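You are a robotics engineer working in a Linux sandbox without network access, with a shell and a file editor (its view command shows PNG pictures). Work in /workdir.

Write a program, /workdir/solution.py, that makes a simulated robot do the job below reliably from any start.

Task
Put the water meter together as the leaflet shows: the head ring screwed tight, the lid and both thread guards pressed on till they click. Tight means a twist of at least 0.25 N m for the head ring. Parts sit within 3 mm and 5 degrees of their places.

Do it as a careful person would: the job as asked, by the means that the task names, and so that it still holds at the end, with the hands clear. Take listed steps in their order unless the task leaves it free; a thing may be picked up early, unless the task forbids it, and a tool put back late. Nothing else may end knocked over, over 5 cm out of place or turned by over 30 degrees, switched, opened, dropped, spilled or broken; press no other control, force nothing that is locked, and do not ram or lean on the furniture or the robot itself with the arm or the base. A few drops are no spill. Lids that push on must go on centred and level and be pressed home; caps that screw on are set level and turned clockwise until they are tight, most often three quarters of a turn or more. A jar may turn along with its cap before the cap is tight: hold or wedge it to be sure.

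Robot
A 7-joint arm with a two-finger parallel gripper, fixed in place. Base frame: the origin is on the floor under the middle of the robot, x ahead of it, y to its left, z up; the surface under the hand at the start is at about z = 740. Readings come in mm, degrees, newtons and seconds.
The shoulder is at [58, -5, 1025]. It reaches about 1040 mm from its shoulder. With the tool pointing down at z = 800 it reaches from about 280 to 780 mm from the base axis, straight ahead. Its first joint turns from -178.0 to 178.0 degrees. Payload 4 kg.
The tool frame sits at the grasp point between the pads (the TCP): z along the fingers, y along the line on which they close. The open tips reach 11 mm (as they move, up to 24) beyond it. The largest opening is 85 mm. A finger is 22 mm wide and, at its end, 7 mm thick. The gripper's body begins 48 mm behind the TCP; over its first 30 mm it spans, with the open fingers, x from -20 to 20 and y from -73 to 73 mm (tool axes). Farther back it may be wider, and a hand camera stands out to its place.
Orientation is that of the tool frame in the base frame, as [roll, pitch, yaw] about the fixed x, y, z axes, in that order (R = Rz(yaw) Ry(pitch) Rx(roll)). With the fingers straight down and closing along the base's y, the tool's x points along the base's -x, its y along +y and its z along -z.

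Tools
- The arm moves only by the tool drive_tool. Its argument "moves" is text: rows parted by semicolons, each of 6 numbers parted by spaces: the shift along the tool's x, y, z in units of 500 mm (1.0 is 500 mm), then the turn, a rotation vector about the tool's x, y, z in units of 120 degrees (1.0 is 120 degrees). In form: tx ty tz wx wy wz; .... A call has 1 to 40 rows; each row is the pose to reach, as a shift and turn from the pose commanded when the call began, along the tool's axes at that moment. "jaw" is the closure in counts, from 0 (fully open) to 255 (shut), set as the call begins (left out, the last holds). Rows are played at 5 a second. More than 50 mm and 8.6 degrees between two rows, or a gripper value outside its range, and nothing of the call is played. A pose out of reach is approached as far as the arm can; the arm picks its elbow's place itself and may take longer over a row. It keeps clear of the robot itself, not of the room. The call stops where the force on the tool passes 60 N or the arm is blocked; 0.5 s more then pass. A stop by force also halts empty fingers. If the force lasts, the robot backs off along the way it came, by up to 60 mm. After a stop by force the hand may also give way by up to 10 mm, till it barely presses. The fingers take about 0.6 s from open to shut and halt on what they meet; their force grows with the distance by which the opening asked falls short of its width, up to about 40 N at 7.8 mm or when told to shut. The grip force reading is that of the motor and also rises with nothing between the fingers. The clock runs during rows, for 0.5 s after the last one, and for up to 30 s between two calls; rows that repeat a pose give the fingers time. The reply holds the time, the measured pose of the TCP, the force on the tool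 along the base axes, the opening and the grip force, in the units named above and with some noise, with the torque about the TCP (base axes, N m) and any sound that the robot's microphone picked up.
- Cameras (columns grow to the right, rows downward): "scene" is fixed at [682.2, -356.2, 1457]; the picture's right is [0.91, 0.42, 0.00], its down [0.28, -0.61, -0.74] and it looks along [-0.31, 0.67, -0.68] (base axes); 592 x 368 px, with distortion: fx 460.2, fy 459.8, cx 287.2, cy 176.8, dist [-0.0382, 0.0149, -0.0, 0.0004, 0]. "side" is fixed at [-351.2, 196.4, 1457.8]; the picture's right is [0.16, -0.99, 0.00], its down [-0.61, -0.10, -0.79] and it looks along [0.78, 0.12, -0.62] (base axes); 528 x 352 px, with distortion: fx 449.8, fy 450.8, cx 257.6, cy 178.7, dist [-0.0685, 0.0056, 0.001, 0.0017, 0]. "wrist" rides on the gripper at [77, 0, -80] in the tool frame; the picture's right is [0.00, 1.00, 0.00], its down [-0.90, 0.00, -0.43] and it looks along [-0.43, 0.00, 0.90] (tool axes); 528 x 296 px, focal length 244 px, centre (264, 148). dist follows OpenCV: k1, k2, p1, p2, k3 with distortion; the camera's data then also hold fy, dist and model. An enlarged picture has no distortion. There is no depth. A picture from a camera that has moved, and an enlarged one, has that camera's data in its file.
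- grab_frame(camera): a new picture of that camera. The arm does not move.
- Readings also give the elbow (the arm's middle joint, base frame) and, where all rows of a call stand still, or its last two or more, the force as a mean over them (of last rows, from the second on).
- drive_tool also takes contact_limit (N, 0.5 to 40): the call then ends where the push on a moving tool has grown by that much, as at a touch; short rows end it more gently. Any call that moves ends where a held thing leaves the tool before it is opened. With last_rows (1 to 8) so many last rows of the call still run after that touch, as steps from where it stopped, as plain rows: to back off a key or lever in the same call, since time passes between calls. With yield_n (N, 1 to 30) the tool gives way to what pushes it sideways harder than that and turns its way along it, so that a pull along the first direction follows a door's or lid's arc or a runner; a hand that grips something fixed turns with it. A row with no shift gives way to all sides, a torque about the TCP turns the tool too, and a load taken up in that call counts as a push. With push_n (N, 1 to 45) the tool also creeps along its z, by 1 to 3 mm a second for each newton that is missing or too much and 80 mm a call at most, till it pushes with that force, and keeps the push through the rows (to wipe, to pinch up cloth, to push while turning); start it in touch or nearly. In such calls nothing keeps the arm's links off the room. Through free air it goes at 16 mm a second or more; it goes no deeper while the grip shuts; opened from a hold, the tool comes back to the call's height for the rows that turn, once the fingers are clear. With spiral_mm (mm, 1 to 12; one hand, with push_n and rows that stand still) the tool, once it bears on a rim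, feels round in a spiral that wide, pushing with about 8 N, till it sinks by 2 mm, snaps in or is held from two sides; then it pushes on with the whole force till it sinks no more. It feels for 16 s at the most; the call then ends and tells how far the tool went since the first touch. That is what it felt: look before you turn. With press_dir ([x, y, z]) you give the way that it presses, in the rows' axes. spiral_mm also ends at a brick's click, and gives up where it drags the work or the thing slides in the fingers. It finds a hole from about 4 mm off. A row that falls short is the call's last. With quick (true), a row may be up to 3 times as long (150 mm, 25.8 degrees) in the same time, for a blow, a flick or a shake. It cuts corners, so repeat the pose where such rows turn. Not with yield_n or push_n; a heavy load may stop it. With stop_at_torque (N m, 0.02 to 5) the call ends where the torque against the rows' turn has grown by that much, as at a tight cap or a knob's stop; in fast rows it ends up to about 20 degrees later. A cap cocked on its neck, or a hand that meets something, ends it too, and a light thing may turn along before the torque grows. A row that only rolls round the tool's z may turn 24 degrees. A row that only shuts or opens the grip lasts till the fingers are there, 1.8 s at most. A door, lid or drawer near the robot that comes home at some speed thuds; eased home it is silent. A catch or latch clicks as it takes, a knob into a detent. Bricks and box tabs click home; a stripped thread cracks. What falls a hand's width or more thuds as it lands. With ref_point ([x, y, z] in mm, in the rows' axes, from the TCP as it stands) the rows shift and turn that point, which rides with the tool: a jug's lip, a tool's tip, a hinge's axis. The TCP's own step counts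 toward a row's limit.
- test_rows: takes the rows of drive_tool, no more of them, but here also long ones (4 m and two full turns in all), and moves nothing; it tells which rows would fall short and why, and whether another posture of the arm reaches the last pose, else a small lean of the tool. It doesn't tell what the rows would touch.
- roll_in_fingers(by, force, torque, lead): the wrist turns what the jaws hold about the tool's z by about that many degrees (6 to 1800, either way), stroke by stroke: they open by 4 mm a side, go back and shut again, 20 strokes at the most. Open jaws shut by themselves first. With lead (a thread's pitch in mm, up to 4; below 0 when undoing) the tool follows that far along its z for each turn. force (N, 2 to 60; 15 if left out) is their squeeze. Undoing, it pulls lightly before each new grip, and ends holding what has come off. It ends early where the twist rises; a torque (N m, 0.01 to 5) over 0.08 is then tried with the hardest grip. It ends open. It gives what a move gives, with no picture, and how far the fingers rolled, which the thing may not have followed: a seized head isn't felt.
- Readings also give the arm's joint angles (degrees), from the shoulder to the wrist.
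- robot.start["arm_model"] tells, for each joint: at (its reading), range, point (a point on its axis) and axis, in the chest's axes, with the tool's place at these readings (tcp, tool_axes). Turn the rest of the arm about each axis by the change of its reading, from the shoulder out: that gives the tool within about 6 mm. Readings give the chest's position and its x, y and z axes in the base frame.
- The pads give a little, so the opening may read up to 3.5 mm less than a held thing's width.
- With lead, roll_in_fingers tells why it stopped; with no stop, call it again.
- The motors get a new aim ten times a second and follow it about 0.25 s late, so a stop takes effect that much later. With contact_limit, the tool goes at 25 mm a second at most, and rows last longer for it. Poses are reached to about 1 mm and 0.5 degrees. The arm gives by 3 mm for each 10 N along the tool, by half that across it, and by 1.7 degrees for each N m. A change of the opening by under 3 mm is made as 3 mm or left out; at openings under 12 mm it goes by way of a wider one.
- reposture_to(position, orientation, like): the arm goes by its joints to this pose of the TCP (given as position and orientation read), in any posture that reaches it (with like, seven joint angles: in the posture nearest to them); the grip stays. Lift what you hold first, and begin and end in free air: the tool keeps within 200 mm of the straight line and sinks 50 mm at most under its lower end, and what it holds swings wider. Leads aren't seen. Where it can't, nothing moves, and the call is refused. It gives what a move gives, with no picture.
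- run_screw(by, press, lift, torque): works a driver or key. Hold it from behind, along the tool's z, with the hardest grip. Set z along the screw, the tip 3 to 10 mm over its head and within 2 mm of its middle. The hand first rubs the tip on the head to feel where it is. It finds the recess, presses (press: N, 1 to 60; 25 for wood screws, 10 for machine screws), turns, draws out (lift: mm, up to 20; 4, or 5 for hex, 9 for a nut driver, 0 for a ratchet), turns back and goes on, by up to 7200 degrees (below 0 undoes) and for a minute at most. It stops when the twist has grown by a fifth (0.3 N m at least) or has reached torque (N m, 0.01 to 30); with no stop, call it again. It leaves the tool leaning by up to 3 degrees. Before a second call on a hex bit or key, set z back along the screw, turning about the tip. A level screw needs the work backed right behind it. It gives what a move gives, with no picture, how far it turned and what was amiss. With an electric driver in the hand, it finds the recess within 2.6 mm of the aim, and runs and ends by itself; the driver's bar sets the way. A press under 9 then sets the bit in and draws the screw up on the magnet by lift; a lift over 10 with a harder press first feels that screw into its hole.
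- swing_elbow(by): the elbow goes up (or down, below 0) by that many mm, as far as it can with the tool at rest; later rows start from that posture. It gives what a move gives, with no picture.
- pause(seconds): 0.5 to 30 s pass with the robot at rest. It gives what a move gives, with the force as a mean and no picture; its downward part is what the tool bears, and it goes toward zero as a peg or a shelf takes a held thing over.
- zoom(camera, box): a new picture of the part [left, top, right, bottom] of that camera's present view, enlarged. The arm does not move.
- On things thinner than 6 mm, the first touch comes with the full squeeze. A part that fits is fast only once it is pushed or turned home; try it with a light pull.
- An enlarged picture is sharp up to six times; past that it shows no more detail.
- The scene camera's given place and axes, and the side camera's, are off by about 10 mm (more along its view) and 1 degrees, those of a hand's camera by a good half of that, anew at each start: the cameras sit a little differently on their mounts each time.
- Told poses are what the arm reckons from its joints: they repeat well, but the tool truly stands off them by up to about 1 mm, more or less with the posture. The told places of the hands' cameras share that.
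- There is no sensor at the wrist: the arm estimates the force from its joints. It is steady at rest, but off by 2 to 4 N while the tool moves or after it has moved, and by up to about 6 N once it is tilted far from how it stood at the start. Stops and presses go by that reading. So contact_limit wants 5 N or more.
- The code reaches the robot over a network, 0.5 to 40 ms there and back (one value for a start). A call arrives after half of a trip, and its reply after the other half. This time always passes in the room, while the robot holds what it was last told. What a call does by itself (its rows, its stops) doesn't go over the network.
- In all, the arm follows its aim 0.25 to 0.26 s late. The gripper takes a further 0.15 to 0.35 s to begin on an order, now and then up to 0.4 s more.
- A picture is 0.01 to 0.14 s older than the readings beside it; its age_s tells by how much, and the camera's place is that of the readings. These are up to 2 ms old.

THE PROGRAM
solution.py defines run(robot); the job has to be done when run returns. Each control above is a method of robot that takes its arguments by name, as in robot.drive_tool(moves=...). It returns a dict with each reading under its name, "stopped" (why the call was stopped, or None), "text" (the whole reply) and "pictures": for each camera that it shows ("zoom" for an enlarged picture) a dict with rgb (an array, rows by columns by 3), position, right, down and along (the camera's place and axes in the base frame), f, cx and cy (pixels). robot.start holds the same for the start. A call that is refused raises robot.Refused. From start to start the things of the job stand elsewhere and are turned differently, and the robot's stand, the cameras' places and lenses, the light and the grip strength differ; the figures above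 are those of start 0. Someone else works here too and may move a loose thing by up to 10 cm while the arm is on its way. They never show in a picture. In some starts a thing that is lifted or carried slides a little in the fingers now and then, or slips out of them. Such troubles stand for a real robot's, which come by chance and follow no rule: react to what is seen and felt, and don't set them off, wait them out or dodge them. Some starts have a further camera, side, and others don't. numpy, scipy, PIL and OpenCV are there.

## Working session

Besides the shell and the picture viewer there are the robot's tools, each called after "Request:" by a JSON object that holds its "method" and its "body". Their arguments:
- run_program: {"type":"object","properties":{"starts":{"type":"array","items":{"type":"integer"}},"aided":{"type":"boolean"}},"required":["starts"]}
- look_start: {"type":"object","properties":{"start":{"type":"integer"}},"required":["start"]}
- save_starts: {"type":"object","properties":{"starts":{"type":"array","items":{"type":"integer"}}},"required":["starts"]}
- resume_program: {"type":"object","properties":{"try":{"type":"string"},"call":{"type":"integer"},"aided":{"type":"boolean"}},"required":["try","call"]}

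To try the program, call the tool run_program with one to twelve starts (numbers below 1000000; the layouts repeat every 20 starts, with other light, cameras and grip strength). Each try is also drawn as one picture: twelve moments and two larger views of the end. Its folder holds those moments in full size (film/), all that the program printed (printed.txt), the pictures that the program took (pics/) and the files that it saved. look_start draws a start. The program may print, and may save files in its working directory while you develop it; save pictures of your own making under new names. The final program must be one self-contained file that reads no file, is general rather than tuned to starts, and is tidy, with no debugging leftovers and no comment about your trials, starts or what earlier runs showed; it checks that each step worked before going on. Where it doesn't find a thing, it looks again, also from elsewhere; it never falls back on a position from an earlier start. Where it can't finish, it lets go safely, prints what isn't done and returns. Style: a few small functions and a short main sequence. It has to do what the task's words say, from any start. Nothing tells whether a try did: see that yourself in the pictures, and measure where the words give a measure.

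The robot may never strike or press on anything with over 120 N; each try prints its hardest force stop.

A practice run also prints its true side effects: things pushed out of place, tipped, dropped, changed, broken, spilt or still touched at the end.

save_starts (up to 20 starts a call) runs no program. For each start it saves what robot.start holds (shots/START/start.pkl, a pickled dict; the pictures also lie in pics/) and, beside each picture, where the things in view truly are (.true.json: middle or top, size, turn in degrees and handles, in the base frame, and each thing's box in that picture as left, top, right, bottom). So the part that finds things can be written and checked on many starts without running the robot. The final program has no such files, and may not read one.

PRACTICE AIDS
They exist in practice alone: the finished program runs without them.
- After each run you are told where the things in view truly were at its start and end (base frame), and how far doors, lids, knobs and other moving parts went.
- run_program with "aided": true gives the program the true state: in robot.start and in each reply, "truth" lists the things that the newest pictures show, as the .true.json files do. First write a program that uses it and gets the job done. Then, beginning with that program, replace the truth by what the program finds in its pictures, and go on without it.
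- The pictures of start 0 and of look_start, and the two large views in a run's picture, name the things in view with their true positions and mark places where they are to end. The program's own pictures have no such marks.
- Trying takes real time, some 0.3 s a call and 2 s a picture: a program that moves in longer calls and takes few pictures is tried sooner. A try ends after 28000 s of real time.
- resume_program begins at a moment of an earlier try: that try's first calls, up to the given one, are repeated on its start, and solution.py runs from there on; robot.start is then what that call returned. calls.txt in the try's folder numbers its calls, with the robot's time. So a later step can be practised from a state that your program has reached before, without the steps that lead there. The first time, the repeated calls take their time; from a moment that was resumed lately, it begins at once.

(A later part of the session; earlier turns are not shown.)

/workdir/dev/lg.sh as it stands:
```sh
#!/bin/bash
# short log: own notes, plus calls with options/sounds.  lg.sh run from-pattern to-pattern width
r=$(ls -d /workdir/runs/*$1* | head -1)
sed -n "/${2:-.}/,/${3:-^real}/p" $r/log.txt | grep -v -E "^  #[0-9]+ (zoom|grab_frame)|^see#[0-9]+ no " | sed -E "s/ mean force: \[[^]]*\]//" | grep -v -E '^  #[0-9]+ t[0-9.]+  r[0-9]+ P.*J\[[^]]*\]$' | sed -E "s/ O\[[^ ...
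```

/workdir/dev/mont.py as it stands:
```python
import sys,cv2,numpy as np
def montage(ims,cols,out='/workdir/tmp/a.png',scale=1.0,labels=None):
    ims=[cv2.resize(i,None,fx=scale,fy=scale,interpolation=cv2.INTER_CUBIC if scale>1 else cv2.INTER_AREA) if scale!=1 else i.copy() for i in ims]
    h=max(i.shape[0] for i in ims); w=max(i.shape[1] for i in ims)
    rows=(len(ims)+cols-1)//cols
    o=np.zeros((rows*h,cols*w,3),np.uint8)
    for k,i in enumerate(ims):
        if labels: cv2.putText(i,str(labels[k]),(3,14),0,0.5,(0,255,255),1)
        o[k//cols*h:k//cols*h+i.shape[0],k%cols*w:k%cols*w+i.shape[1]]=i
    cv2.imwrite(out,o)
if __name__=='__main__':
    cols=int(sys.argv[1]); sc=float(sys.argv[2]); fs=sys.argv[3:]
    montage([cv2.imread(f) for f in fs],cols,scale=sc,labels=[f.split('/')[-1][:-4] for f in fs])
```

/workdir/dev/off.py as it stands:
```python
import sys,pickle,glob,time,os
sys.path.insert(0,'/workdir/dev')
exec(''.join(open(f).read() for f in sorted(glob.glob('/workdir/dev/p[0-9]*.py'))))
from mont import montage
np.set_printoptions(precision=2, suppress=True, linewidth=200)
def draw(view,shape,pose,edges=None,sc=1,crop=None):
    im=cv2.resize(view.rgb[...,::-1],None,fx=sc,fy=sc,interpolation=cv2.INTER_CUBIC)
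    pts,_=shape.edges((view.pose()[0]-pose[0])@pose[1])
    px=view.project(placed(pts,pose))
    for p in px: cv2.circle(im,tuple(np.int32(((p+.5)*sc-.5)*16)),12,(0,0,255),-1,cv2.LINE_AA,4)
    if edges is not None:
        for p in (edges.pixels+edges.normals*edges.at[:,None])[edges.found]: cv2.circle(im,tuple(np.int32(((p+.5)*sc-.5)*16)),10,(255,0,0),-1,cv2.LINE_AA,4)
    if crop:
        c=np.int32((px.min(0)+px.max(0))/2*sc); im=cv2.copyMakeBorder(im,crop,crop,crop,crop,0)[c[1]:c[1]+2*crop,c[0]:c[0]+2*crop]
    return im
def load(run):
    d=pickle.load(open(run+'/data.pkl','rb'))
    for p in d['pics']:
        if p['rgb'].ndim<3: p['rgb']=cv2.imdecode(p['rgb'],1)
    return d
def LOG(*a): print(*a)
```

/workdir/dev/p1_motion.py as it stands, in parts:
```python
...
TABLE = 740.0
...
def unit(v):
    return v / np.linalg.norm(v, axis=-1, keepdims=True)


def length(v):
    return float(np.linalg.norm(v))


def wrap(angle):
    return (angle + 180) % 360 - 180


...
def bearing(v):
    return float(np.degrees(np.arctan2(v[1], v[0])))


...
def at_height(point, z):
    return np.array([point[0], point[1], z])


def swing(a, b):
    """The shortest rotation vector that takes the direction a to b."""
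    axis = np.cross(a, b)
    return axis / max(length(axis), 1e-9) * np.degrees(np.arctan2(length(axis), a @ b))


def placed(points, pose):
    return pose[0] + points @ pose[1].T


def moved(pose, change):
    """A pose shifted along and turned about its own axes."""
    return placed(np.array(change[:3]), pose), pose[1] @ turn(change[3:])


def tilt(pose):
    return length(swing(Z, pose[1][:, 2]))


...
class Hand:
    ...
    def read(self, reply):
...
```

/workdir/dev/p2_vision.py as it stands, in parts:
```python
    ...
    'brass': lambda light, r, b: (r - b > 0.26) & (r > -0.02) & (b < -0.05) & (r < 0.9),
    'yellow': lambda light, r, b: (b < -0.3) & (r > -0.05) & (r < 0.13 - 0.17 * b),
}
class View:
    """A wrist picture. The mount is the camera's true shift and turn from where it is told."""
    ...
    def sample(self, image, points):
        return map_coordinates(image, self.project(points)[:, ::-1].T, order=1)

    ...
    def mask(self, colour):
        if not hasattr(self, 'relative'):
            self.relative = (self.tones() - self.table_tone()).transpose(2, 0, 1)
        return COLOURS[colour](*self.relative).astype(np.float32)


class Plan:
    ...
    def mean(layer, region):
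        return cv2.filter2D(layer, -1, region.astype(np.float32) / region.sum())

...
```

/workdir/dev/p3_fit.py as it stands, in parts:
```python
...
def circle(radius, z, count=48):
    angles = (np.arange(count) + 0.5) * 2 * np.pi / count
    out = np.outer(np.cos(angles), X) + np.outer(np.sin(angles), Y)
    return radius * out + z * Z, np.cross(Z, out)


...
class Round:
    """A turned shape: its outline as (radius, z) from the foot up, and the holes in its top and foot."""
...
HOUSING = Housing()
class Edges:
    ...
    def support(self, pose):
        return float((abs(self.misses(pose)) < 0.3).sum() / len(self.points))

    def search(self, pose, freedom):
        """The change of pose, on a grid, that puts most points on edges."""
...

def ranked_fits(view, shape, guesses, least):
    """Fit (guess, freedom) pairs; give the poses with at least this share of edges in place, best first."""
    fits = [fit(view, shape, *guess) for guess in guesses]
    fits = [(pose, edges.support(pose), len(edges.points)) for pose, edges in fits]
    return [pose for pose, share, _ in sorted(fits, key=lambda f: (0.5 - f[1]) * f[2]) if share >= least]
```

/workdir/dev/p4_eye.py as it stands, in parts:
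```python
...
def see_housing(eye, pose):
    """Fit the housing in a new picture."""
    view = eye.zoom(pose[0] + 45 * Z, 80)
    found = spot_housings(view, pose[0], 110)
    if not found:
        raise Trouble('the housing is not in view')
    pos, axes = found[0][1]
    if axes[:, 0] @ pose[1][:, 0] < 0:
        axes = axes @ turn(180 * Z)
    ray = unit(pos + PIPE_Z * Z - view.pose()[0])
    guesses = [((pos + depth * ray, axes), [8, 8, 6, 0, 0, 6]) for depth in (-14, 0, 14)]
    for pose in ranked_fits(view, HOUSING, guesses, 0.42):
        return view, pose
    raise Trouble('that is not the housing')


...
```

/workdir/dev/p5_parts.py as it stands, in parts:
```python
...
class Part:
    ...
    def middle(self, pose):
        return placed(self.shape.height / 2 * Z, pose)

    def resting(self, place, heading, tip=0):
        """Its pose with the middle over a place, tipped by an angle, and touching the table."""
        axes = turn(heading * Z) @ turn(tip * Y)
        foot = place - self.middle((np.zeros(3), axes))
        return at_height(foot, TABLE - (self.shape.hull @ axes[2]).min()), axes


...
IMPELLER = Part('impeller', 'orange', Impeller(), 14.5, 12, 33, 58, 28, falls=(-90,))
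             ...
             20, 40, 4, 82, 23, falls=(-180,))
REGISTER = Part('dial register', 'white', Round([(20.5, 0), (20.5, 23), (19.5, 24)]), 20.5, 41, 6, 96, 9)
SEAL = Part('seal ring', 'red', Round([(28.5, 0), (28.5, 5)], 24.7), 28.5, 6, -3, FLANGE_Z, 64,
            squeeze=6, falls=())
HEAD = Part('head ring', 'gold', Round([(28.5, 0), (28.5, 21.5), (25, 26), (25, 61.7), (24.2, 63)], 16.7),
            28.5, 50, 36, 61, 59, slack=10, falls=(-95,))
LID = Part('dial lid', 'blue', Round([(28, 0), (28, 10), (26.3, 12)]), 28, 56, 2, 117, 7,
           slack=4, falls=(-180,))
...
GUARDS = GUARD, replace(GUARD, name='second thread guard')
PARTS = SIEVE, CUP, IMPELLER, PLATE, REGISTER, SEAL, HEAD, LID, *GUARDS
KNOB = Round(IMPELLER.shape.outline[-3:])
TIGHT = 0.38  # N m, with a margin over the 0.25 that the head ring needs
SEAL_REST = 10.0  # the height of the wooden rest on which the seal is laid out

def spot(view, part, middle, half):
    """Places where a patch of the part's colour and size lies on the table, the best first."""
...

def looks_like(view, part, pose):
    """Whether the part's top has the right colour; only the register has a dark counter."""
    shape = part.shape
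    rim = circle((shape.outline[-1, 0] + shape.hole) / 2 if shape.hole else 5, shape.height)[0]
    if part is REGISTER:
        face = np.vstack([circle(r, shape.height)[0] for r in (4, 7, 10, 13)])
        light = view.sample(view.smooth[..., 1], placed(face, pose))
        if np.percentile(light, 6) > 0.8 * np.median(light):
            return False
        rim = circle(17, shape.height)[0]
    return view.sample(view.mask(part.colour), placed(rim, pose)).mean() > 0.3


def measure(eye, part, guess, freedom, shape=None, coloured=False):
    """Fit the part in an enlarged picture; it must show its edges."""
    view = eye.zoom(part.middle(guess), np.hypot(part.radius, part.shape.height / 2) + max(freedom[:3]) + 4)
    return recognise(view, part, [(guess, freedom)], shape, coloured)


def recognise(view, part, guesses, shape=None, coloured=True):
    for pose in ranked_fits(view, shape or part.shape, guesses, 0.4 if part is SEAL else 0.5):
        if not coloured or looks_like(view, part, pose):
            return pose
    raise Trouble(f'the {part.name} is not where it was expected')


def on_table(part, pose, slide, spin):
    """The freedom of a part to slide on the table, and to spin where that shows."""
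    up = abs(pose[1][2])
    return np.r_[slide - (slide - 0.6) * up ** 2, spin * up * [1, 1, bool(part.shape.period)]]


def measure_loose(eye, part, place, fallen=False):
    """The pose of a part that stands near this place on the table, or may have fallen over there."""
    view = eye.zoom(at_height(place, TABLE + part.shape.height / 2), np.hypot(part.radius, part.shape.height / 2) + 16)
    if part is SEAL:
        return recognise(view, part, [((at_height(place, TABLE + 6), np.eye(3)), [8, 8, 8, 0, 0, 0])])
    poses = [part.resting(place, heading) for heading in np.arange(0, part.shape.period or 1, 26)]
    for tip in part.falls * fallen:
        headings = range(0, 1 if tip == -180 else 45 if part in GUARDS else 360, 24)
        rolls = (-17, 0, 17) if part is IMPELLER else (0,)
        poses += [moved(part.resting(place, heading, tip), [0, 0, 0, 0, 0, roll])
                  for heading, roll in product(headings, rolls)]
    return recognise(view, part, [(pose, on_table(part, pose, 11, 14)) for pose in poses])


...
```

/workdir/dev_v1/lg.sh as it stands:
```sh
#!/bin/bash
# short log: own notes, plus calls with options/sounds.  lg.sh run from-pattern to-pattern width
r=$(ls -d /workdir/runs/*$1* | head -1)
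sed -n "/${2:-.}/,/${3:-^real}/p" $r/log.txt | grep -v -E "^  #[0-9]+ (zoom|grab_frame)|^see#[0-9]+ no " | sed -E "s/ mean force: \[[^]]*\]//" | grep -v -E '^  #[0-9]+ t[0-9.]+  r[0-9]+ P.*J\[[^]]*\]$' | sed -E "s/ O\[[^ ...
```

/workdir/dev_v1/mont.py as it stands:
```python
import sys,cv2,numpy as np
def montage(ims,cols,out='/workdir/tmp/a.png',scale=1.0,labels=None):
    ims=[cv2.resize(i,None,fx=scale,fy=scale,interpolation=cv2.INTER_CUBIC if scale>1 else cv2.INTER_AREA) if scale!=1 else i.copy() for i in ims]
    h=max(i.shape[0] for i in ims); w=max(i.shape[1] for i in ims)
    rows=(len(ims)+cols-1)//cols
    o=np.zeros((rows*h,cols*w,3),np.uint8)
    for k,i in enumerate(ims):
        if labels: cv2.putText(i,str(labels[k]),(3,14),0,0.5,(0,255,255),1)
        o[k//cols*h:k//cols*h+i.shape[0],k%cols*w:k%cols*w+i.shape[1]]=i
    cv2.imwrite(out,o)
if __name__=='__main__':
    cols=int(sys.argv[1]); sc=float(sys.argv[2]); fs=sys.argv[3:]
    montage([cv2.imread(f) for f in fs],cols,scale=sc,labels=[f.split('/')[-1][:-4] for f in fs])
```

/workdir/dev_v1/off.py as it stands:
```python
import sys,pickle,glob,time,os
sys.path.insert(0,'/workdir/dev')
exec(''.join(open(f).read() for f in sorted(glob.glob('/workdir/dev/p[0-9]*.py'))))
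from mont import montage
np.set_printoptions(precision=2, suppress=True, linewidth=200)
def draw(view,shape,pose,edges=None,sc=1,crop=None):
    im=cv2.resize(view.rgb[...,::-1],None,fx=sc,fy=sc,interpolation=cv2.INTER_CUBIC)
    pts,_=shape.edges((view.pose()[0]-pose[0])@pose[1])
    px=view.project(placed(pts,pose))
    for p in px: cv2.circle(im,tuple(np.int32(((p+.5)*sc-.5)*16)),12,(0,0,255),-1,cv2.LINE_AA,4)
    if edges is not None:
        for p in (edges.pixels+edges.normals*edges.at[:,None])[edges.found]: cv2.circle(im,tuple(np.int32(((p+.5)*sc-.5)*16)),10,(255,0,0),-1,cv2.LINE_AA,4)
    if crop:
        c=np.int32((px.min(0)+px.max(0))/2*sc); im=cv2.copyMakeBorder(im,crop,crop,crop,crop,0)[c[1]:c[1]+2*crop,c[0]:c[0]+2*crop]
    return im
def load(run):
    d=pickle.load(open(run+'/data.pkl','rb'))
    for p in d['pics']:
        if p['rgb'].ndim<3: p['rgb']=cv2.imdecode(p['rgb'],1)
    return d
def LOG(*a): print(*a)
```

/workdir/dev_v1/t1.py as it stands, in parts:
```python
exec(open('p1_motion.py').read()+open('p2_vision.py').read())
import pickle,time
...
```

```bash
cd /workdir/dev; for s in 3 4 5; do echo "#### $s"; sed -n '/== lay/,$p' ../runs/029_start$s/log.txt | grep -E "^==|^->|TROUBLE|^see.*(lay|stand_up|turn_over)|^real" | grep -v "^see.* grip<" | sed -E 's/ d \[.* tilt/ tilt/; s/array//g; s/measure_loose<//; s/note_parts<survey/sv/; s/<[a-z_<]+//; s/ +/ /g; s/([0-9])\.[0-9]+([] ,])/\1\2/g; s/sup 0 //' | cut -c1-135; done | head -120; grep -h test_rows ../runs/029*/log.txt | cut -c1-260 | sort -k4 | uniq -f3 | head -6
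```

```text
#### 3
== lay measuring cup 0 43
TROUBLE the measuring cup is not where it was expected grip
== lay head ring 0 50
-> choose_rest ((([662, 227, 768]), 'head', -120, 'pitch', 70), 'tip', -115)
see#69 ok head ring sv [679 262 766 ] tilt 94 col True ('T', [681, 262, 768], 95)
see#71 ok head ring lay [680 262 767] tilt 94 col True ('T', [681, 262, 768], 95)
see#73 ok head ring lay [680 262 767. ] tilt 94 col True ('T', [681, 262, 768], 95)
see#75 ok head ring lay [680 263 767] tilt 94 col True ('T', [681, 262, 768], 95)
== stand head ring 75
see#77 ok head ring stand_up [680 263 766] tilt 94 col True ('T', [681, 262, 768], 95)
== turn_over head ring # 77
-> choose_fallen_grasp (([667, 241, 780]), 'head', 59, 'pitch', -45)
-> choose_rest ((([666, 257, 794]), 'head', -160, 'pitch', 50), 'tip', 1)
see#98 ok head ring sv [681 263 771] tilt 0 col True ('T', [682, 263, 771], 0)
== lay thread guard 0 98
-> choose_rest ((([588, 217 , 761]), 'head', -140, 'pitch', 60), 'tip', -90)
see#119 ok thread guard sv [603 231 749] tilt 90 col True ('T', [385, 292, 756], 90) ('T', [604, 230, 749], 0)
TROUBLE the thread guard is not where it was expected lay
see#121 NO thread guard lay [603 230 749] tilt 90 col False ('T', [385, 292, 756], 90) ('T', [604, 230, 749], 0)
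see#123 ok thread guard lay [603 230 749] tilt 90 col True ('T', [385, 292, 756], 90) ('T', [604, 230, 749], 0)
see#125 ok thread guard lay [603 230 749] tilt 90 col True ('T', [385, 292, 756], 90) ('T', [604, 230, 749], 0)
== stand thread guard 125
see#128 ok thread guard stand_up [603 230 749] tilt 90 col True ('T', [385, 292, 756], 90) ('T', [604, 230, 749], 0)
== turn_over thread guard # 128
-> choose_fallen_grasp (([595, 230, 766]), 'head', 1, 'pitch', -30)
-> choose_rest ((([600, 154, 763]), 'head', -100, 'pitch', 60), 'tip', 0)
TROUBLE a part slipped out of the fingers play
real 157 cpu 21
#### 4
== lay dial register 0 38
-> choose_rest ((([275, 296, 764]), 'head', -20, 'pitch', 60), 'tip', -90)
see#58 no dial register sv [261 314 760 ] tilt 90 col False ('T', [263, 314, 761], 90)
see#61 no dial register sv [ 4 478. 760] tilt 90 col False ('T', [263, 314, 761], 90)
see#62 no dial register sv [282 322 760] tilt 90 col False ('T', [263, 314, 761], 90)
see#65 no dial register sv [252 320 751] tilt 180 col True ('T', [263, 314, 761], 90)
see#66 no dial register sv [917 -48 760] tilt 90 col False ('T', [263, 314, 761], 90)
see#67 no dial register sv [417 71 760] tilt 90 col False ('T', [263, 314, 761], 90)
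see#70 no dial register sv [145 335 760] tilt 90 col False ('T', [263, 314, 761], 90)
see#71 no dial register sv [ 74 409 760] tilt 90 col False ('T', [263, 314, 761], 90)
see#72 no dial register sv [286 325 760] tilt 90 col False ('T', [263, 314, 761], 90)
see#75 ok dial register sv [259 314 760] tilt 90 col True ('T', [263, 314, 761], 90)
TROUBLE the dial register is not where it was expected lay
see#78 NO dial register lay [261 314 760] tilt 90 col False ('T', [263, 314, 761], 90)
TROUBLE the dial register is not where it was expected lay
see#80 NO dial register lay [261 314 760] tilt 90 col False ('T', [263, 314, 761], 90)
see#82 ok dial register lay [261 314 760] tilt 90 col True ('T', [263, 314, 761], 90)
== lay dial register 1 82
-> choose_rest ((([307, 380, 760]), 'head', 160, 'pitch', 60), 'tip', -180)
see#106 ok dial register sv [319 368 752] tilt 180 col True ('T', [321, 369, 752], 180)
see#108 ok dial register lay [320 368 752] tilt 167 col True ('T', [321, 369, 752], 180)
see#110 ok dial register lay [319 369 752] tilt 180 sup 1 col True ('T', [321, 369, 752], 180)
see#112 ok dial register lay [320 369 752] tilt 180 col True ('T', [321, 369, 752], 180)
== stand dial register 112
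see#115 ok dial register stand_up [320 368 752] tilt 180 col True ('T', [321, 369, 752], 180)
== turn_over dial register # 115
-> choose_fallen_grasp (([319. , 373, 765]), 'head', -75, 'pitch', -30)
-> choose_rest ((([307, 369, 765]), 'head', -180, 'pitch', 60), 'tip', 90)
see#136 ok dial register sv [320 373 760] tilt 90 col True ('T', [322, 373, 761], 90)
see#138 ok dial register stand_up [320 373 760] tilt 90 col True ('T', [322, 373, 761], 90)
== turn_over dial register # 138
-> choose_fallen_grasp (([325, 373, 774]), 'head', -180, 'pitch', -15)
-> choose_rest ((([308, 373, 761]), 'head', 180, 'pitch', 65), 'tip', 10)
see#158 ok dial register sv [322 374 752] tilt 0 col True ('T', [324, 374, 752], 0)
== lay impeller 0 158
-> choose_rest ((([551, 479, 765]), 'head', -60, 'pitch', 60), 'tip', -90)
see#178 no impeller sv [528 513 763 ] tilt 0 col True ('T', [536, 505, 755], 90)
see#183 no impeller sv [427 402 750] tilt 90 col True ('T', [536, 505, 755], 90)
see#190 no impeller sv [536 506 753] tilt 90 col True ('T', [536, 505, 755], 90)
see#193 no impeller sv [535 508 753] tilt 89 col True ('T', [536, 505, 755], 90)
see#194 no impeller sv [413 590 754] tilt 90 col True ('T', [536, 505, 755], 90)
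see#201 no impeller sv [522 514 753] tilt 91 col True ('T', [536, 505, 755], 90)
see#202 no impeller sv [526 317 750] tilt 92 col True ('T', [536, 505, 755], 90)
== stand impeller 202
TROUBLE the impeller was not found stand_up
== lay dial lid 0 203
-> choose_rest ((([750, 166, 766]), 'head', -119, 'pitch', 65), 'tip', -110)
see#223 ok dial lid sv [754 167 745] tilt 0 col True ('T', [756, 166, 746], 180)
see#225 ok dial lid lay [755 166 745] tilt 0 col True ('T', [756, 166, 746], 180)
see#227 ok dial lid lay [755 167 745] tilt 0 col True ('T', [756, 166, 746], 180)
see#229 ok dial lid lay [755 167 745] tilt 0 col True ('T', [756, 166, 746], 180)
== stand dial lid 229
real 346 cpu 107
#### 5
== lay sieve basket 0 30
-> choose_rest ((([404, -94, 765]), 'head', -140, 'pitch', 60), 'tip', -90)
see#52 no sieve basket sv [440 -79 760] tilt 90 col True ('T', [420, -78, 761], 90)
see#53 no sieve basket sv [ 301 -190 760] tilt 90 col True ('T', [420, -78, 761], 90)
see#56 ok sieve basket sv [419 -79 760] tilt 90 col True ('T', [420, -78, 761], 90)
see#58 ok sieve basket lay [420 -78 760] tilt 90 col True ('T', [420, -78, 761], 90)
see#60 ok sieve basket lay [419 -78 760] tilt 90 col True ('T', [420, -78, 761], 90)
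see#62 ok sieve basket lay [420 -78 760] tilt 90 col True ('T', [420, -78, 761], 90)
== lay sieve basket 1 62
-> choose_rest ((([406 , -89, 760 ]), 'head', -140, 'pitch', 60), 'tip', -150)
see#83 ok sieve basket sv [409 -80 752] tilt 88 col True
see#85 ok sieve basket lay [409 -80 752] tilt 180 col True
see#87 ok sieve basket lay [408 -80 752] tilt 180 col True
see#89 ok sieve basket lay [409 -80 752] tilt 180 col True
== stand sieve basket 89
see#91 ok sieve basket stand_up [409 -80 752] tilt 180 col True
== turn_over sieve basket # 91
-> choose_fallen_grasp (([406, -84, 765]), 'head', 60, 'pitch', -30)
-> choose_rest ((([399, -88, 766]), 'head', -140, 'pitch', 60), 'tip', 90)
see#112 ok sieve basket sv [409 -78 760] tilt 90 col True ('T', [410, -79, 761], 90)
see#114 ok sieve basket stand_up [409 -79 760] tilt 90 col True ('T', [410, -79, 761], 90)
== turn_over sieve basket # 114
-> choose_fallen_grasp (([415, -73, 774]), 'head', -140, 'pitch', 0)
-> choose_rest ((([401, -85, 772]), 'head', -140, 'pitch', 70), 'tip', 20)
see#134 ok sieve basket sv [401 -79 752] tilt 0 col True ('T', [402, -80, 752], 0)
== lay bearing plate 0 134
-> choose_rest ((([ 303, -102, 763]), 'head', -140, 'pitch', 65), 'tip', -110)
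see#155 ok bearing plate sv [ 302 -106 746] tilt 180 col True ('T', [303, -107, 747], 180)
see#157 ok bearing plate lay [ 302 -107 746] tilt 180 col True ('T', [303, -107, 747], 180)
see#159 ok bearing plate lay [ 302 -107 746] tilt 180 col True ('T', [303, -107, 747], 180)
see#161 ok bearing plate lay [ 302 -107 746] tilt 71 col True ('T', [303, -107, 747], 180)
== stand bearing plate 161
see#163 ok bearing plate stand_up [ 302 -107 746] tilt 180 col True ('T', [303, -107, 747], 180)
== turn_over bearing plate # 163
-> choose_fallen_grasp (([ 302, -115, 764]), 'head', 90, 'pitch', -45)
-> choose_rest ((([ 287, -120, 761]), 'head', -140, 'pitch', 65), 'tip', 70)
  #101 test_rows {} every row is in reach
  #93 test_rows {} would fall short: row 11, 12 (row 11: the arm would meet the robot's body; short by 1.0 mm and 6.0 degrees; another posture of the arm reaches the last pose)
  #94 test_rows {} would fall short: row 12, 13, 14, 15 (row 12: joint 6, 7 at its end (1 is at the shoulder); short by 1.0 mm and 29.0 degrees; another posture of the arm reaches the last pose)
  #86 test_rows {} would fall short: row 13 (row 13: joint 7 at its end (1 is at the shoulder); short by 0.0 mm and 53.0 degrees; another posture of the arm reaches the last pose)
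```

```bash
cd /workdir/dev; ./lg.sh 029_start3 "turn_over thread" | tail -12 | cut -c1-220; tail -32 ../runs/029_start5/log.txt | grep ^see | tail -2 | cut -c1-200; cat > t24.py <<'E'
from off import *
ims=[];lab=[]
for run,ns in (('029_start3',(71,121)),('029_start4',(78,80,82,108,178,190,193,225,227)),('029_start5',(58,85,157))):
    d=load('/workdir/runs/'+run); parts={p.name:p.shape for p in PARTS}
    for i,tag,pose in d['fits']:
        n=d['pics'][i]['n']
        if n in ns:
            sh=next(s for m,s in parts.items() if tag.startswith(m)); v=View(d['pics'][i],d['mount']); ims.append(draw(v,sh,pose,crop=150,sc=1.25)); lab.append(f"{n} {tag}")
montage(ims,5,labels=lab)
E
python3 t24.py
```

```text
 #133 {'cl': 6} r3 P[594.6, 230.3, 807.4] F[1.7, 0.8, 1.5] op48.1 g0.1
see#134 ok thread guard grip [603.5 230.4 749.2] d [-0.1 -0.0 -0.5] rot [-0.0 -0. -0. ] tilt 90.0 sup 0.7 T[385, 292, 756], 90) T[604, 230, 749], 0)
 #135 {'cl': 6} r4 P[595.9, 230.7, 766.2] F[1.4, 0.9, 0.5] op47.6 g0.1
see#136 ok thread guard grip [603.5 230.4 749.2] d [0. 0. 0.] rot [0. 0. 0.] tilt 90.0 sup 0.7 T[385, 292, 756], 90) T[604, 230, 749], 0)
 #137 {'jaw': 184} r1 P[595.8, 230.7, 766.2] F[1.4, -0.8, 0.3] op32.8 g39.7
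 #138 test_rows {} every row is in reach
-> choose_rest ((array([600.4, 154.0, 763.7]), 'head', -100, 'pitch', 60), 'tip', 0)
 #140 r26 P[597.6, 207.2, 791.2] F[0.7, 0.9, 0.5] op23.7 g0.2 stopped in row 10: the held thing left the tool; the commanded pose is now the measured one
TROUBLE a part slipped out of the fingers play
 #141 {'jaw': 148} r1 P[597.9, 207.2, 791] F[1, 0.7, 1] op35.6 g0.1
END
real 157 cpu 21
see#171 ok bearing plate grip<turn_over<stand_up [ 302.41 -107.12  746.46] d [-0.45  0.21 -0.07] rot [ 0. -0.  0.] tilt 180.0 sup 0.74 col True ('T', [303.0, -107.0, 747.0], 180)
see#184 ok bearing plate measure_loose<note_parts<survey<turn_over [ 283.61 -123.67  746.99] d [ 1.98  0.34 -0.01] rot [-0.  0.  0.] tilt 0.0 sup 0.95 col True ('T', [284.0, -124.0, 747.0], 0)
```

View /workdir/tmp/a.png

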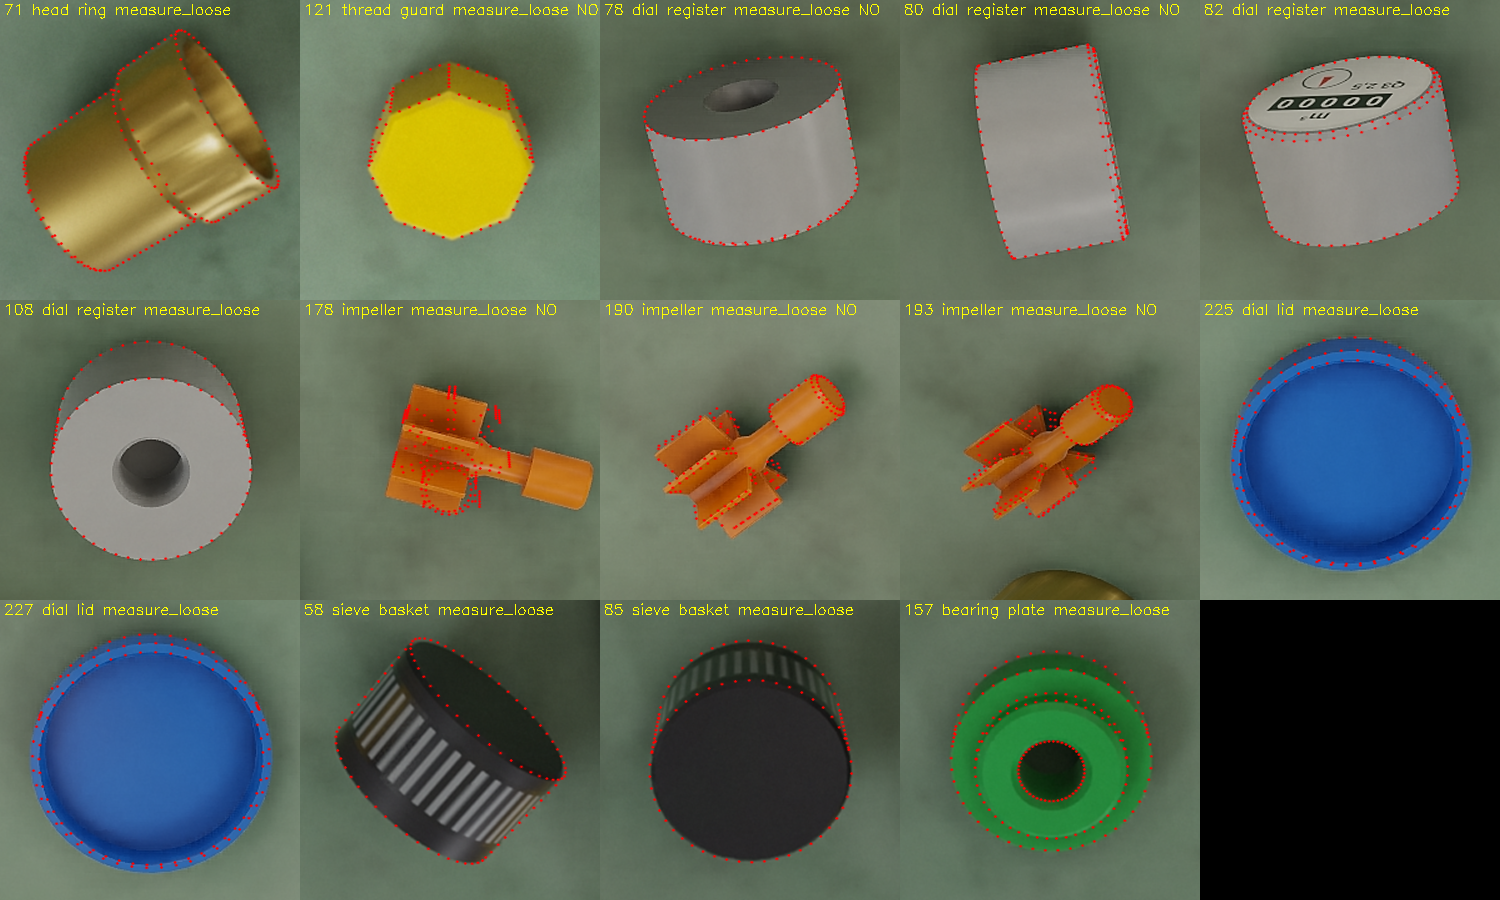

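```bash
cd /workdir/dev; cat > ed.py <<'E'
def sub(f,a,b):
    s=open(f).read(); assert s.count(a)==1,(f,a,s.count(a)); open(f,'w').write(s.replace(a,b))
def between(f,a,b,new):
    s=open(f).read(); i=s.index(a); j=s.index(b,i) if b else len(s); open(f,'w').write(s[:i]+new+s[j:])
E
python3 - <<'E'
from ed import *
sub('p1_motion.py',"    return length(swing(Z, pose[1][:, 2]))","    return float(np.degrees(np.arccos(np.clip(pose[1][2, 2], -1, 1))))")
sub('p2_vision.py',"(b < -0.3) & (r > -0.05) & (r < 0.13 - 0.17 * b)","(b < -0.3) & (r > -0.05 + 0.05 * b) & (r < 0.13 - 0.17 * b)")
sub('p5_parts.py',"Round([(20.5, 0), (20.5, 23), (19.5, 24)]), 20.5","Round([(20.5, 0), (20.5, 23), (19.5, 24)], socket=8),\n                20.5")
sub('p5_parts.py',"(24.2, 63)], 16.7)","(24.2, 63)], 16.7, 25)")
sub('p5_parts.py',"(26.3, 12)])","(26.3, 12)], socket=25.2)")
between('p5_parts.py','def looks_like','def measure(','''def looks_like(view, part, pose):
    """Whether the part has the right colour; only the register's top has a dark counter."""
    shape = part.shape
    rim = circle((shape.outline[-1, 0] + shape.hole) / 2 if shape.hole else 5, shape.height)[0]
    if part is REGISTER:
        face = np.vstack([circle(r, shape.height)[0] for r in (4, 7, 10, 13)])
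        light = view.sample(view.smooth[..., 1], placed(face, pose))
        facing = unit(view.pose()[0] - pose[0]) @ pose[1][:, 2] > 0.4
        if facing and np.percentile(light, 6) > 0.8 * np.median(light):
            return False
        rim = circle(17, shape.height)[0]
    if tilt(pose) > 30:
        rim = circle(0.6 * part.radius, shape.height / 3)[0]
    return view.sample(view.mask(part.colour), placed(rim, pose)).mean() > 0.3


''')
sub('p5_parts.py','''        rolls = (-17, 0, 17) if part is IMPELLER else (0,)
        poses += [moved(part.resting(place, heading, tip), [0, 0, 0, 0, 0, roll])
                  for heading, roll in product(headings, rolls)]
    return recognise(view, part, [(pose, on_table(part, pose, 11, 14)) for pose in poses])
''','''        changes = [[0, 0, 9, 0, 0, roll] for roll in (-17, 0, 17)] if part is IMPELLER else [np.zeros(6)]
        poses += [moved(part.resting(place, heading, tip), change) for heading, change in product(headings, changes)]
    return recognise(view, part, [(pose, on_table(part, pose, 11, 14)) for pose in poses])
''')
sub('p5_parts.py','''    return np.r_[slide - (slide - 0.6) * up ** 2, spin * up * [1, 1, bool(part.shape.period)]]''','''    own_spin = spin * (up[2] if part in GUARDS else 0.7 * (part is IMPELLER))
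    return np.r_[slide - (slide - 0.6) * up ** 2, spin * up[:2], own_spin]''')
E
cat > t25.py <<'E'
from off import *
# classify with fallen=True on saved pictures: t25.py runs-glob tagpattern
import re
class E:
    def zoom(s,*a): return s.v
rng=np.random.default_rng(0); parts={p.name:p for p in PARTS}; N=0
for run in sorted(glob.glob('/workdir/runs/'+sys.argv[1])):
    d=load(run)
    for i,tag,pose in d['fits']:
        if not re.search(sys.argv[2],tag): continue
        part=next(p for m,p in parts.items() if tag.startswith(m)); pic=d['pics'][i]
        T=[t for t in pic['truth'] if t['name'] in part.name and length(np.array(t['centre'])-part.middle(pose))<25]
        if not T or part is SEAL: continue
        t=T[0]; want=abs(t['tilt']-90) if part in GUARDS else t['tilt']
        e=E(); e.v=View(pic,d['mount']); c=np.array(t['centre'],float)
        pl=spot(e.v,part,c,40); place=pl[0] if pl else c; t0=time.time()
        sc=[]; _f=fit
        def fit(*a,_f=_f):
            p,ed=_f(*a); sc.append((round((ed.support(p)-.5)*len(ed.points)),round(ed.support(p),2),round(tilt(p)),round(bearing(p[1][:,2])))); return p,ed
        try: p=measure_loose(e,part,place,True); got=tilt(p); err=length(part.middle(p)-c)
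        except Trouble: got=err=-99
        fit=_f; sc.sort(reverse=True); other=[s for s in sc if abs(s[2]-sc[0][2])>30 or 30<s[2]<150 and abs(wrap(s[3]-sc[0][3]))>40]; N+=1
        if abs(got-want)>10 or err>4 or len(sys.argv)>3 or other and sc[0][0]-other[0][0]<8: print(run[-11:],pic['n'],part.name,'want',want,'got',round(got),'err',round(err,1),'spot',round(length((place-c)[:2])),sc[0],other[:1],round(time.time()-t0,1),flush=True)
print(N)
E
python3 t25.py '029*' 'measure_loose' v | awk '$0 !~ /want 0 got 0/' | cut -c1-150 & python3 t25.py '028_start[789]' '(measure_loose|pick)$' > ../tmp/o2; wait; cut -c1-150 ../tmp/o2
```

```text
Traceback (most recent call last):
  File "/workdir/dev/t25.py", line 23, in <module>
    if abs(got-want)>10 or err>4 or len(sys.argv)>3 or other and sc[0][0]-other[0][0]<8: print(run[-11:],pic['n'],part.name,'want',want,'got',round(got),'err',round(err,1),'spot',round(length((place-c)[:2])),sc[0],other[:1],round(time.time()-t0,1),flush=True)
                                                                                                                                                                                                                ~~^^^
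IndexError: list index out of range
bash:  4070 Killed                     python3 t25.py '028_start[789]' '(measure_loose|pick)$' > ../tmp/o2
```

```bash
cd /workdir/dev; python3 - <<'E'
from ed import *
between('p3_fit.py','def ranked_fits',None,'''def ranked_fits(view, guesses, least):
    """Fit (shape, pose, freedom) guesses; give the poses with this share of edges in place, the best first."""
    fits = []
    for guess in guesses:
        with suppress(Trouble):
            pose, edges = fit(view, *guess)
            share = edges.support(pose)
            if share >= least:
                fits.append(((share - 0.5) * len(edges.points), pose))
    return [pose for _, pose in sorted(fits, key=lambda fitted: -fitted[0])]
''')
sub('p4_eye.py',"[((pos + depth * ray, axes), [8","[(HOUSING, (pos + depth * ray, axes), [8")
sub('p4_eye.py',"ranked_fits(view, HOUSING, guesses, 0.42)","ranked_fits(view, guesses, 0.42)")
sub('p5_parts.py',"KNOB = Round(IMPELLER.shape.outline[-3:])\n","KNOB = Round(IMPELLER.shape.outline[-3:])\nSHAFT = Round([(3.6, 23), (3.6, 32), *KNOB.outline])  # what looks the same however a fallen impeller has rolled\n")
sub('p5_parts.py',"    return recognise(view, part, [(guess, freedom)], shape, coloured)","    return recognise(view, part, [(shape or shape_in(part, guess), guess, freedom)], coloured)")
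sub('p5_parts.py','''def measure(eye''','''def shape_in(part, pose):
    return SHAFT if part is IMPELLER and tilt(pose) > 60 else part.shape


def measure(eye''')
sub('p5_parts.py','''def recognise(view, part, guesses, shape=None, coloured=True):
    for pose in ranked_fits(view, shape or part.shape, guesses, 0.4''','''def recognise(view, part, guesses, coloured=True):
    for pose in ranked_fits(view, guesses, 0.4''')
sub('p5_parts.py','''    own_spin = spin * (up[2] if part in GUARDS else 0.7 * (part is IMPELLER))
    return np.r_[slide - (slide - 0.6) * up ** 2, spin * up[:2], own_spin]''','''    return np.r_[slide - (slide - 0.6) * up, spin * up * [1, 1, bool(part.shape.period)]]''')
sub('p5_parts.py',"[((at_height(place, TABLE + 6), np.eye(3)), [8","[(part.shape, (at_height(place, TABLE + 6), np.eye(3)), [8")
sub('p5_parts.py','''        changes = [[0, 0, 9, 0, 0, roll] for roll in (-17, 0, 17)] if part is IMPELLER else [np.zeros(6)]
        poses += [moved(part.resting(place, heading, tip), change) for heading, change in product(headings, changes)]
    return recognise(view, part, [(pose, on_table(part, pose, 11, 14)) for pose in poses])''','''        poses += [moved(part.resting(place, heading, tip), [0, 0, shift, 0, 0, 0])
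                  for heading, shift in product(headings, (0, 11) if part is IMPELLER else (0,))]
    return recognise(view, part, [(shape_in(part, pose), pose, on_table(part, pose, 11, 14)) for pose in poses])''')
sub('p5_parts.py',"rim = circle(0.6 * part.radius, shape.height / 3)[0]","rim = circle(0.6 * part.radius, shape.height / 4)[0]")
sub('t25.py',"fit=_f; sc.sort","fit=_f; sc=sc or [(0,0,0,0)]; sc.sort")
E
python3 t25.py '029*' 'measure_loose' v | awk '$0 !~ /want 0 got 0/' | cut -c1-150 & python3 t25.py '028_start[789]' '(measure_loose|pick)$' > ../tmp/o2; wait; cut -c1-150 ../tmp/o2
```

```text
/029_start3 69 head ring want 95 got 95 err 1.7 spot 2 (0, 0, 0, 0) [] 2.3
/029_start3 71 head ring want 95 got 95 err 1.0 spot 2 (0, 0, 0, 0) [] 2.4
/029_start3 73 head ring want 95 got 95 err 1.5 spot 2 (0, 0, 0, 0) [] 2.5
/029_start3 75 head ring want 95 got 95 err 1.6 spot 0 (0, 0, 0, 0) [] 2.6
/029_start3 77 head ring want 95 got 95 err 1.5 spot 0 (0, 0, 0, 0) [] 2.8
/029_start3 119 thread guard want 90 got 90 err 1.3 spot 2 (0, 0, 0, 0) [] 0.9
/029_start3 121 thread guard want 90 got 90 err 1.3 spot 3 (0, 0, 0, 0) [] 0.8
/029_start3 123 thread guard want 90 got 90 err 0.8 spot 3 (0, 0, 0, 0) [] 0.9
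/029_start3 125 thread guard want 90 got 90 err 1.0 spot 2 (0, 0, 0, 0) [] 0.9
/029_start3 128 thread guard want 90 got 90 err 1.2 spot 2 (0, 0, 0, 0) [] 0.9
/029_start4 58 dial register want 90 got 90 err 2.0 spot 6 (0, 0, 0, 0) [] 1.8
/029_start4 62 dial register want 90 got 90 err 1.0 spot 7 (0, 0, 0, 0) [] 1.5
/029_start4 65 dial register want 90 got 90 err 4.9 spot 13 (0, 0, 0, 0) [] 1.5
/029_start4 75 dial register want 90 got 90 err 3.6 spot 10 (0, 0, 0, 0) [] 1.7
/029_start4 78 dial register want 90 got 90 err 1.4 spot 9 (0, 0, 0, 0) [] 1.8
/029_start4 80 dial register want 90 got 90 err 2.2 spot 4 (0, 0, 0, 0) [] 1.7
/029_start4 82 dial register want 90 got 90 err 1.7 spot 7 (0, 0, 0, 0) [] 1.7
/029_start4 106 dial register want 180 got 180 err 1.6 spot 2 (0, 0, 0, 0) [] 1.9
/029_start4 108 dial register want 180 got 180 err 1.0 spot 3 (0, 0, 0, 0) [] 1.7
/029_start4 110 dial register want 180 got 180 err 1.4 spot 3 (0, 0, 0, 0) [] 1.7
/029_start4 112 dial register want 180 got 180 err 1.0 spot 2 (0, 0, 0, 0) [] 1.7
/029_start4 115 dial register want 180 got 180 err 0.8 spot 2 (0, 0, 0, 0) [] 1.7
/029_start4 136 dial register want 90 got 90 err 2.1 spot 6 (0, 0, 0, 0) [] 1.8
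/029_start4 138 dial register want 90 got 90 err 1.9 spot 8 (0, 0, 0, 0) [] 1.8
/029_start4 178 impeller want 90 got 90 err 1.9 spot 13 (0, 0, 0, 0) [] 3.3
/029_start4 190 impeller want 90 got 90 err 1.3 spot 4 (0, 0, 0, 0) [] 3.3
/029_start4 193 impeller want 90 got 90 err 3.6 spot 4 (0, 0, 0, 0) [] 3.2
/029_start4 201 impeller want 90 got -99 err -99 spot 17 (0, 0, 0, 0) [] 3.3
/029_start4 223 dial lid want 180 got 0 err 1.8 spot 0 (0, 0, 0, 0) [] 0.1
/029_start4 225 dial lid want 180 got 0 err 0.7 spot 0 (0, 0, 0, 0) [] 0.1
/029_start4 227 dial lid want 180 got 0 err 1.6 spot 0 (0, 0, 0, 0) [] 0.1
/029_start4 229 dial lid want 180 got 0 err 1.2 spot 0 (0, 0, 0, 0) [] 0.1
/029_start5 25 dial register want 0 got 180 err 0.2 spot 2 (0, 0, 0, 0) [] 1.7
/029_start5 52 sieve basket want 90 got 90 err 1.0 spot 0 (0, 0, 0, 0) [] 1.5
/029_start5 56 sieve basket want 90 got 90 err 1.4 spot 2 (0, 0, 0, 0) [] 1.5
/029_start5 58 sieve basket want 90 got 90 err 1.0 spot 2 (0, 0, 0, 0) [] 1.7
/029_start5 60 sieve basket want 90 got 90 err 0.7 spot 2 (0, 0, 0, 0) [] 1.7
/029_start5 62 sieve basket want 90 got 90 err 0.6 spot 0 (0, 0, 0, 0) [] 1.6
/029_start5 112 sieve basket want 90 got 90 err 0.8 spot 3 (0, 0, 0, 0) [] 1.8
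/029_start5 114 sieve basket want 90 got 90 err 1.1 spot 3 (0, 0, 0, 0) [] 1.7
/029_start5 155 bearing plate want 180 got 180 err 0.7 spot 0 (0, 0, 0, 0) [] 0.2
/029_start5 157 bearing plate want 180 got 180 err 0.8 spot 0 (0, 0, 0, 0) [] 0.1
/029_start5 159 bearing plate want 180 got 180 err 0.7 spot 0 (0, 0, 0, 0) [] 0.2
/029_start5 161 bearing plate want 180 got 180 err 0.6 spot 0 (0, 0, 0, 0) [] 0.1
/029_start5 163 bearing plate want 180 got 180 err 0.6 spot 0 (0, 0, 0, 0) [] 0.1
75
/028_start7 32 dial lid want 0 got 180 err 1.1 spot 0 (0, 0, 0, 0) [] 0.1
/028_start8 278 thread guard want 0 got 90 err 10.1 spot 4 (0, 0, 0, 0) [] 0.9
/028_start9 176 head ring want 0 got -99 err -99 spot 3 (0, 0, 0, 0) [] 1.5
/028_start9 206 dial lid want 0 got 180 err 1.3 spot 4 (0, 0, 0, 0) [] 0.1
/028_start9 253 thread guard want 0 got 90 err 9.8 spot 2 (0, 0, 0, 0) [] 0.4
108
```

```bash
cd /workdir/dev; python3 - <<'E'
from ed import *
sub('t25.py',"try: p=measure_loose","off.fit=fit\n        try: p=measure_loose")
sub('t25.py',"fit=_f; sc=sc","fit=off.fit=_f; sc=sc")
sub('t25.py',"import re\n","import re,off\n")
E
(python3 t25.py '029*' '(lid|register|sieve).*measure_loose' v | awk '$0 !~ /want 0 got 0/'; python3 t25.py '029*' '(imp|head|guard|plate).*measure_loose' )| cut -c1-150 > ../tmp/o1 & python3 t25.py '028_start*' '(lid|register|cup|sieve).*(measure_loose)$' > ../tmp/o2; wait; cut -c5-150 ../tmp/o1 ../tmp/o2 | sed 's/dial //; s/basket //'
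```

```text
_start4 58 register want 90 got 90 err 2.0 spot 6 (39, 0.83, 90, -21) [(10, 0.56, 90, 157)] 1.7
_start4 62 register want 90 got 90 err 1.0 spot 7 (18, 0.61, 90, 114) [(-8, 0.43, 90, -66)] 1.5
_start4 65 register want 90 got 90 err 4.9 spot 13 (36, 0.76, 90, -21) [(8, 0.55, 90, 158)] 1.6
_start4 75 register want 90 got 90 err 3.6 spot 10 (40, 0.84, 90, -20) [(-6, 0.46, 90, 159)] 1.3
_start4 78 register want 90 got 90 err 1.4 spot 9 (58, 0.87, 90, -21) [(11, 0.59, 90, 158)] 1.8
_start4 80 register want 90 got 90 err 2.2 spot 4 (42, 0.76, 90, 159) [(32, 0.78, 90, -21)] 1.7
_start4 82 register want 90 got 90 err 1.7 spot 7 (47, 0.89, 90, -21) [(30, 0.7, 90, 159)] 1.5
_start4 106 register want 180 got 180 err 1.6 spot 2 (54, 0.9, 180, -123) [(20, 0.64, 0, 40)] 1.8
_start4 108 register want 180 got 180 err 1.0 spot 3 (53, 0.88, 180, -86) [(16, 0.61, 0, -55)] 1.9
_start4 110 register want 180 got 180 err 1.4 spot 3 (56, 0.91, 180, -138) [(15, 0.61, 0, 52)] 1.3
_start4 112 register want 180 got 180 err 1.0 spot 2 (58, 0.93, 180, -171) [(18, 0.64, 0, 1)] 1.7
_start4 115 register want 180 got 180 err 0.8 spot 2 (56, 0.91, 180, -13) [(16, 0.62, 0, 94)] 1.7
_start4 136 register want 90 got 90 err 2.1 spot 6 (39, 0.83, 90, 1) [(5, 0.53, 90, 177)] 1.5
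_start4 138 register want 90 got 90 err 1.9 spot 8 (41, 0.84, 90, 0) [(17, 0.61, 90, 180)] 1.9
_start4 223 lid want 180 got 0 err 1.8 spot 0 (16, 0.62, 0, -116) [(14, 0.62, 180, -51)] 0.1
_start4 225 lid want 180 got 0 err 0.7 spot 0 (12, 0.6, 180, -8) [(12, 0.6, 0, -66)] 0.1
_start4 227 lid want 180 got 0 err 1.6 spot 0 (14, 0.61, 0, -162) [(11, 0.59, 180, 162)] 0.1
_start4 229 lid want 180 got 0 err 1.2 spot 0 (26, 0.71, 0, 102) [(14, 0.62, 180, 136)] 0.1
_start5 25 register want 0 got 180 err 0.2 spot 2 (22, 0.66, 180, -172) [(17, 0.62, 0, 10)] 1.7
_start5 52 sieve want 90 got 90 err 1.0 spot 0 (14, 0.68, 90, -139) [(0, 0.5, 90, 39)] 1.5
_start5 56 sieve want 90 got 90 err 1.4 spot 2 (12, 0.62, 90, -138) [(6, 0.54, 90, 39)] 1.4
_start5 58 sieve want 90 got 90 err 1.0 spot 2 (15, 0.66, 90, -141) [(6, 0.54, 90, 40)] 1.5
_start5 60 sieve want 90 got 90 err 0.7 spot 2 (23, 0.66, 90, 39) [(20, 0.72, 90, -139)] 1.6
_start5 62 sieve want 90 got 90 err 0.6 spot 0 (31, 0.72, 90, -140) [(17, 0.68, 90, 39)] 1.5
_start5 112 sieve want 90 got 90 err 0.8 spot 3 (19, 0.64, 90, 40) [(11, 0.62, 90, -138)] 0.9
_start5 114 sieve want 90 got 90 err 1.1 spot 3 (33, 0.74, 90, 40) [(14, 0.65, 90, -140)] 0.8

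_start4 201 impeller want 90 got -99 err -99 spot 17 (-17, 0.4, 90, -36) [(-28, 0.31, 90, -140)] 1.6

start11 25 register want 0 got 0 err 0.9 spot 0 (20, 0.65, 0, -26) [(20, 0.64, 180, 166)] 1.6
start13 22 measuring cup want 0 got 180 err 0.7 spot 2 (36, 0.96, 180, -179) [(35, 0.79, 0, 14)] 1.4
start14 29 lid want 0 got 0 err 0.7 spot 0 (15, 0.62, 0, 138) [(11, 0.59, 180, -50)] 0.1
start14 34 sieve want 0 got 90 err 11.3 spot 3 (29, 0.7, 90, -84) [(10, 0.57, 0, 166)] 1.5
_start7 27 register want 0 got 0 err 0.6 spot 3 (18, 0.64, 0, 57) [(17, 0.62, 180, 154)] 1.5
_start7 32 lid want 0 got 180 err 1.1 spot 0 (23, 0.68, 180, -72) [(16, 0.62, 0, 136)] 0.1
```

```bash
cd /workdir/dev; cat > t26.py <<'E'
from off import *
import re,collections
parts={p.name:p for p in PARTS}; R=collections.defaultdict(list)
for run in sorted(glob.glob('/workdir/runs/02[6-9]*')+glob.glob('/workdir/runs/03*')):
    d=load(run)
    for i,tag,pose in d['fits']:
        if not re.search('(lid|register|cup|sieve).*(measure_loose|pick|grip)$',tag): continue
        part=next(p for m,p in parts.items() if tag.startswith(m)); pic=d['pics'][i]
        T=[t for t in pic['truth'] if t['name'] in part.name and length(np.array(t['centre'])-part.middle(pose))<5]
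        if not T and '029' not in run: continue
        if T and abs(tilt(pose)-T[0]['tilt'])>90: pose=part.resting(part.middle(pose),0,-T[0]['tilt'])
        v=View(pic,d['mount']); e=v.pose()[0]; c=unit(e-part.middle(pose))@pose[1][:,2]
        if abs(c)<.35 or (length(e-pose[0])<150 and not tag.endswith('loose')): continue
        face=np.vstack([circle(part.radius*k,part.shape.height*(c>0))[0] for k in (.5,.62,.74,.86)])
        L=v.sample(v.smooth.sum(2),placed(face,pose)); lo,m,hi=np.percentile(L,[4,50,96])
        R[part.name,'top' if c>0 else 'foot','lying' if 30<tilt(pose)<150 else '', 'far' if length(e-pose[0])>270 else 'near'].append((hi-lo)/m)
for k in sorted(R): print(k,len(R[k]),np.percentile(R[k],[0,10,50,90,100]))
E
python3 t26.py
```

```text
('dial lid', 'foot', '', 'far') 1 [0.23 0.23 0.23 0.23 0.23]
('dial lid', 'foot', '', 'near') 3 [0.26 0.26 0.29 0.33 0.34]
('dial lid', 'top', '', 'far') 18 [0.03 0.04 0.04 0.63 1.02]
('dial lid', 'top', '', 'near') 19 [0.04 0.06 0.08 0.13 0.14]
('dial register', 'foot', '', 'far') 1 [0.01 0.01 0.01 0.01 0.01]
('dial register', 'foot', '', 'near') 5 [0.01 0.01 0.01 0.02 0.02]
('dial register', 'foot', 'lying', 'near') 1 [0.13 0.13 0.13 0.13 0.13]
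('dial register', 'top', '', 'far') 19 [0.24 0.28 0.37 0.54 0.58]
('dial register', 'top', '', 'near') 26 [0.28 0.36 0.53 0.59 0.62]
('dial register', 'top', 'lying', 'near') 4 [0.4  0.43 0.55 0.65 0.66]
('measuring cup', 'top', '', 'far') 19 [0.28 0.29 0.47 0.58 1.17]
('measuring cup', 'top', '', 'near') 42 [0.25 0.28 0.39 0.49 0.66]
('sieve basket', 'foot', '', 'far') 1 [0.09 0.09 0.09 0.09 0.09]
('sieve basket', 'foot', '', 'near') 4 [0.05 0.05 0.06 0.08 0.08]
('sieve basket', 'foot', 'lying', 'near') 1 [0.18 0.18 0.18 0.18 0.18]
('sieve basket', 'top', '', 'far') 21 [0.55 0.73 0.95 1.4  1.97]
('sieve basket', 'top', '', 'near') 34 [0.51 0.55 0.77 1.19 1.51]
('sieve basket', 'top', 'lying', 'near') 2 [1.44 1.46 1.53 1.61 1.63]
```

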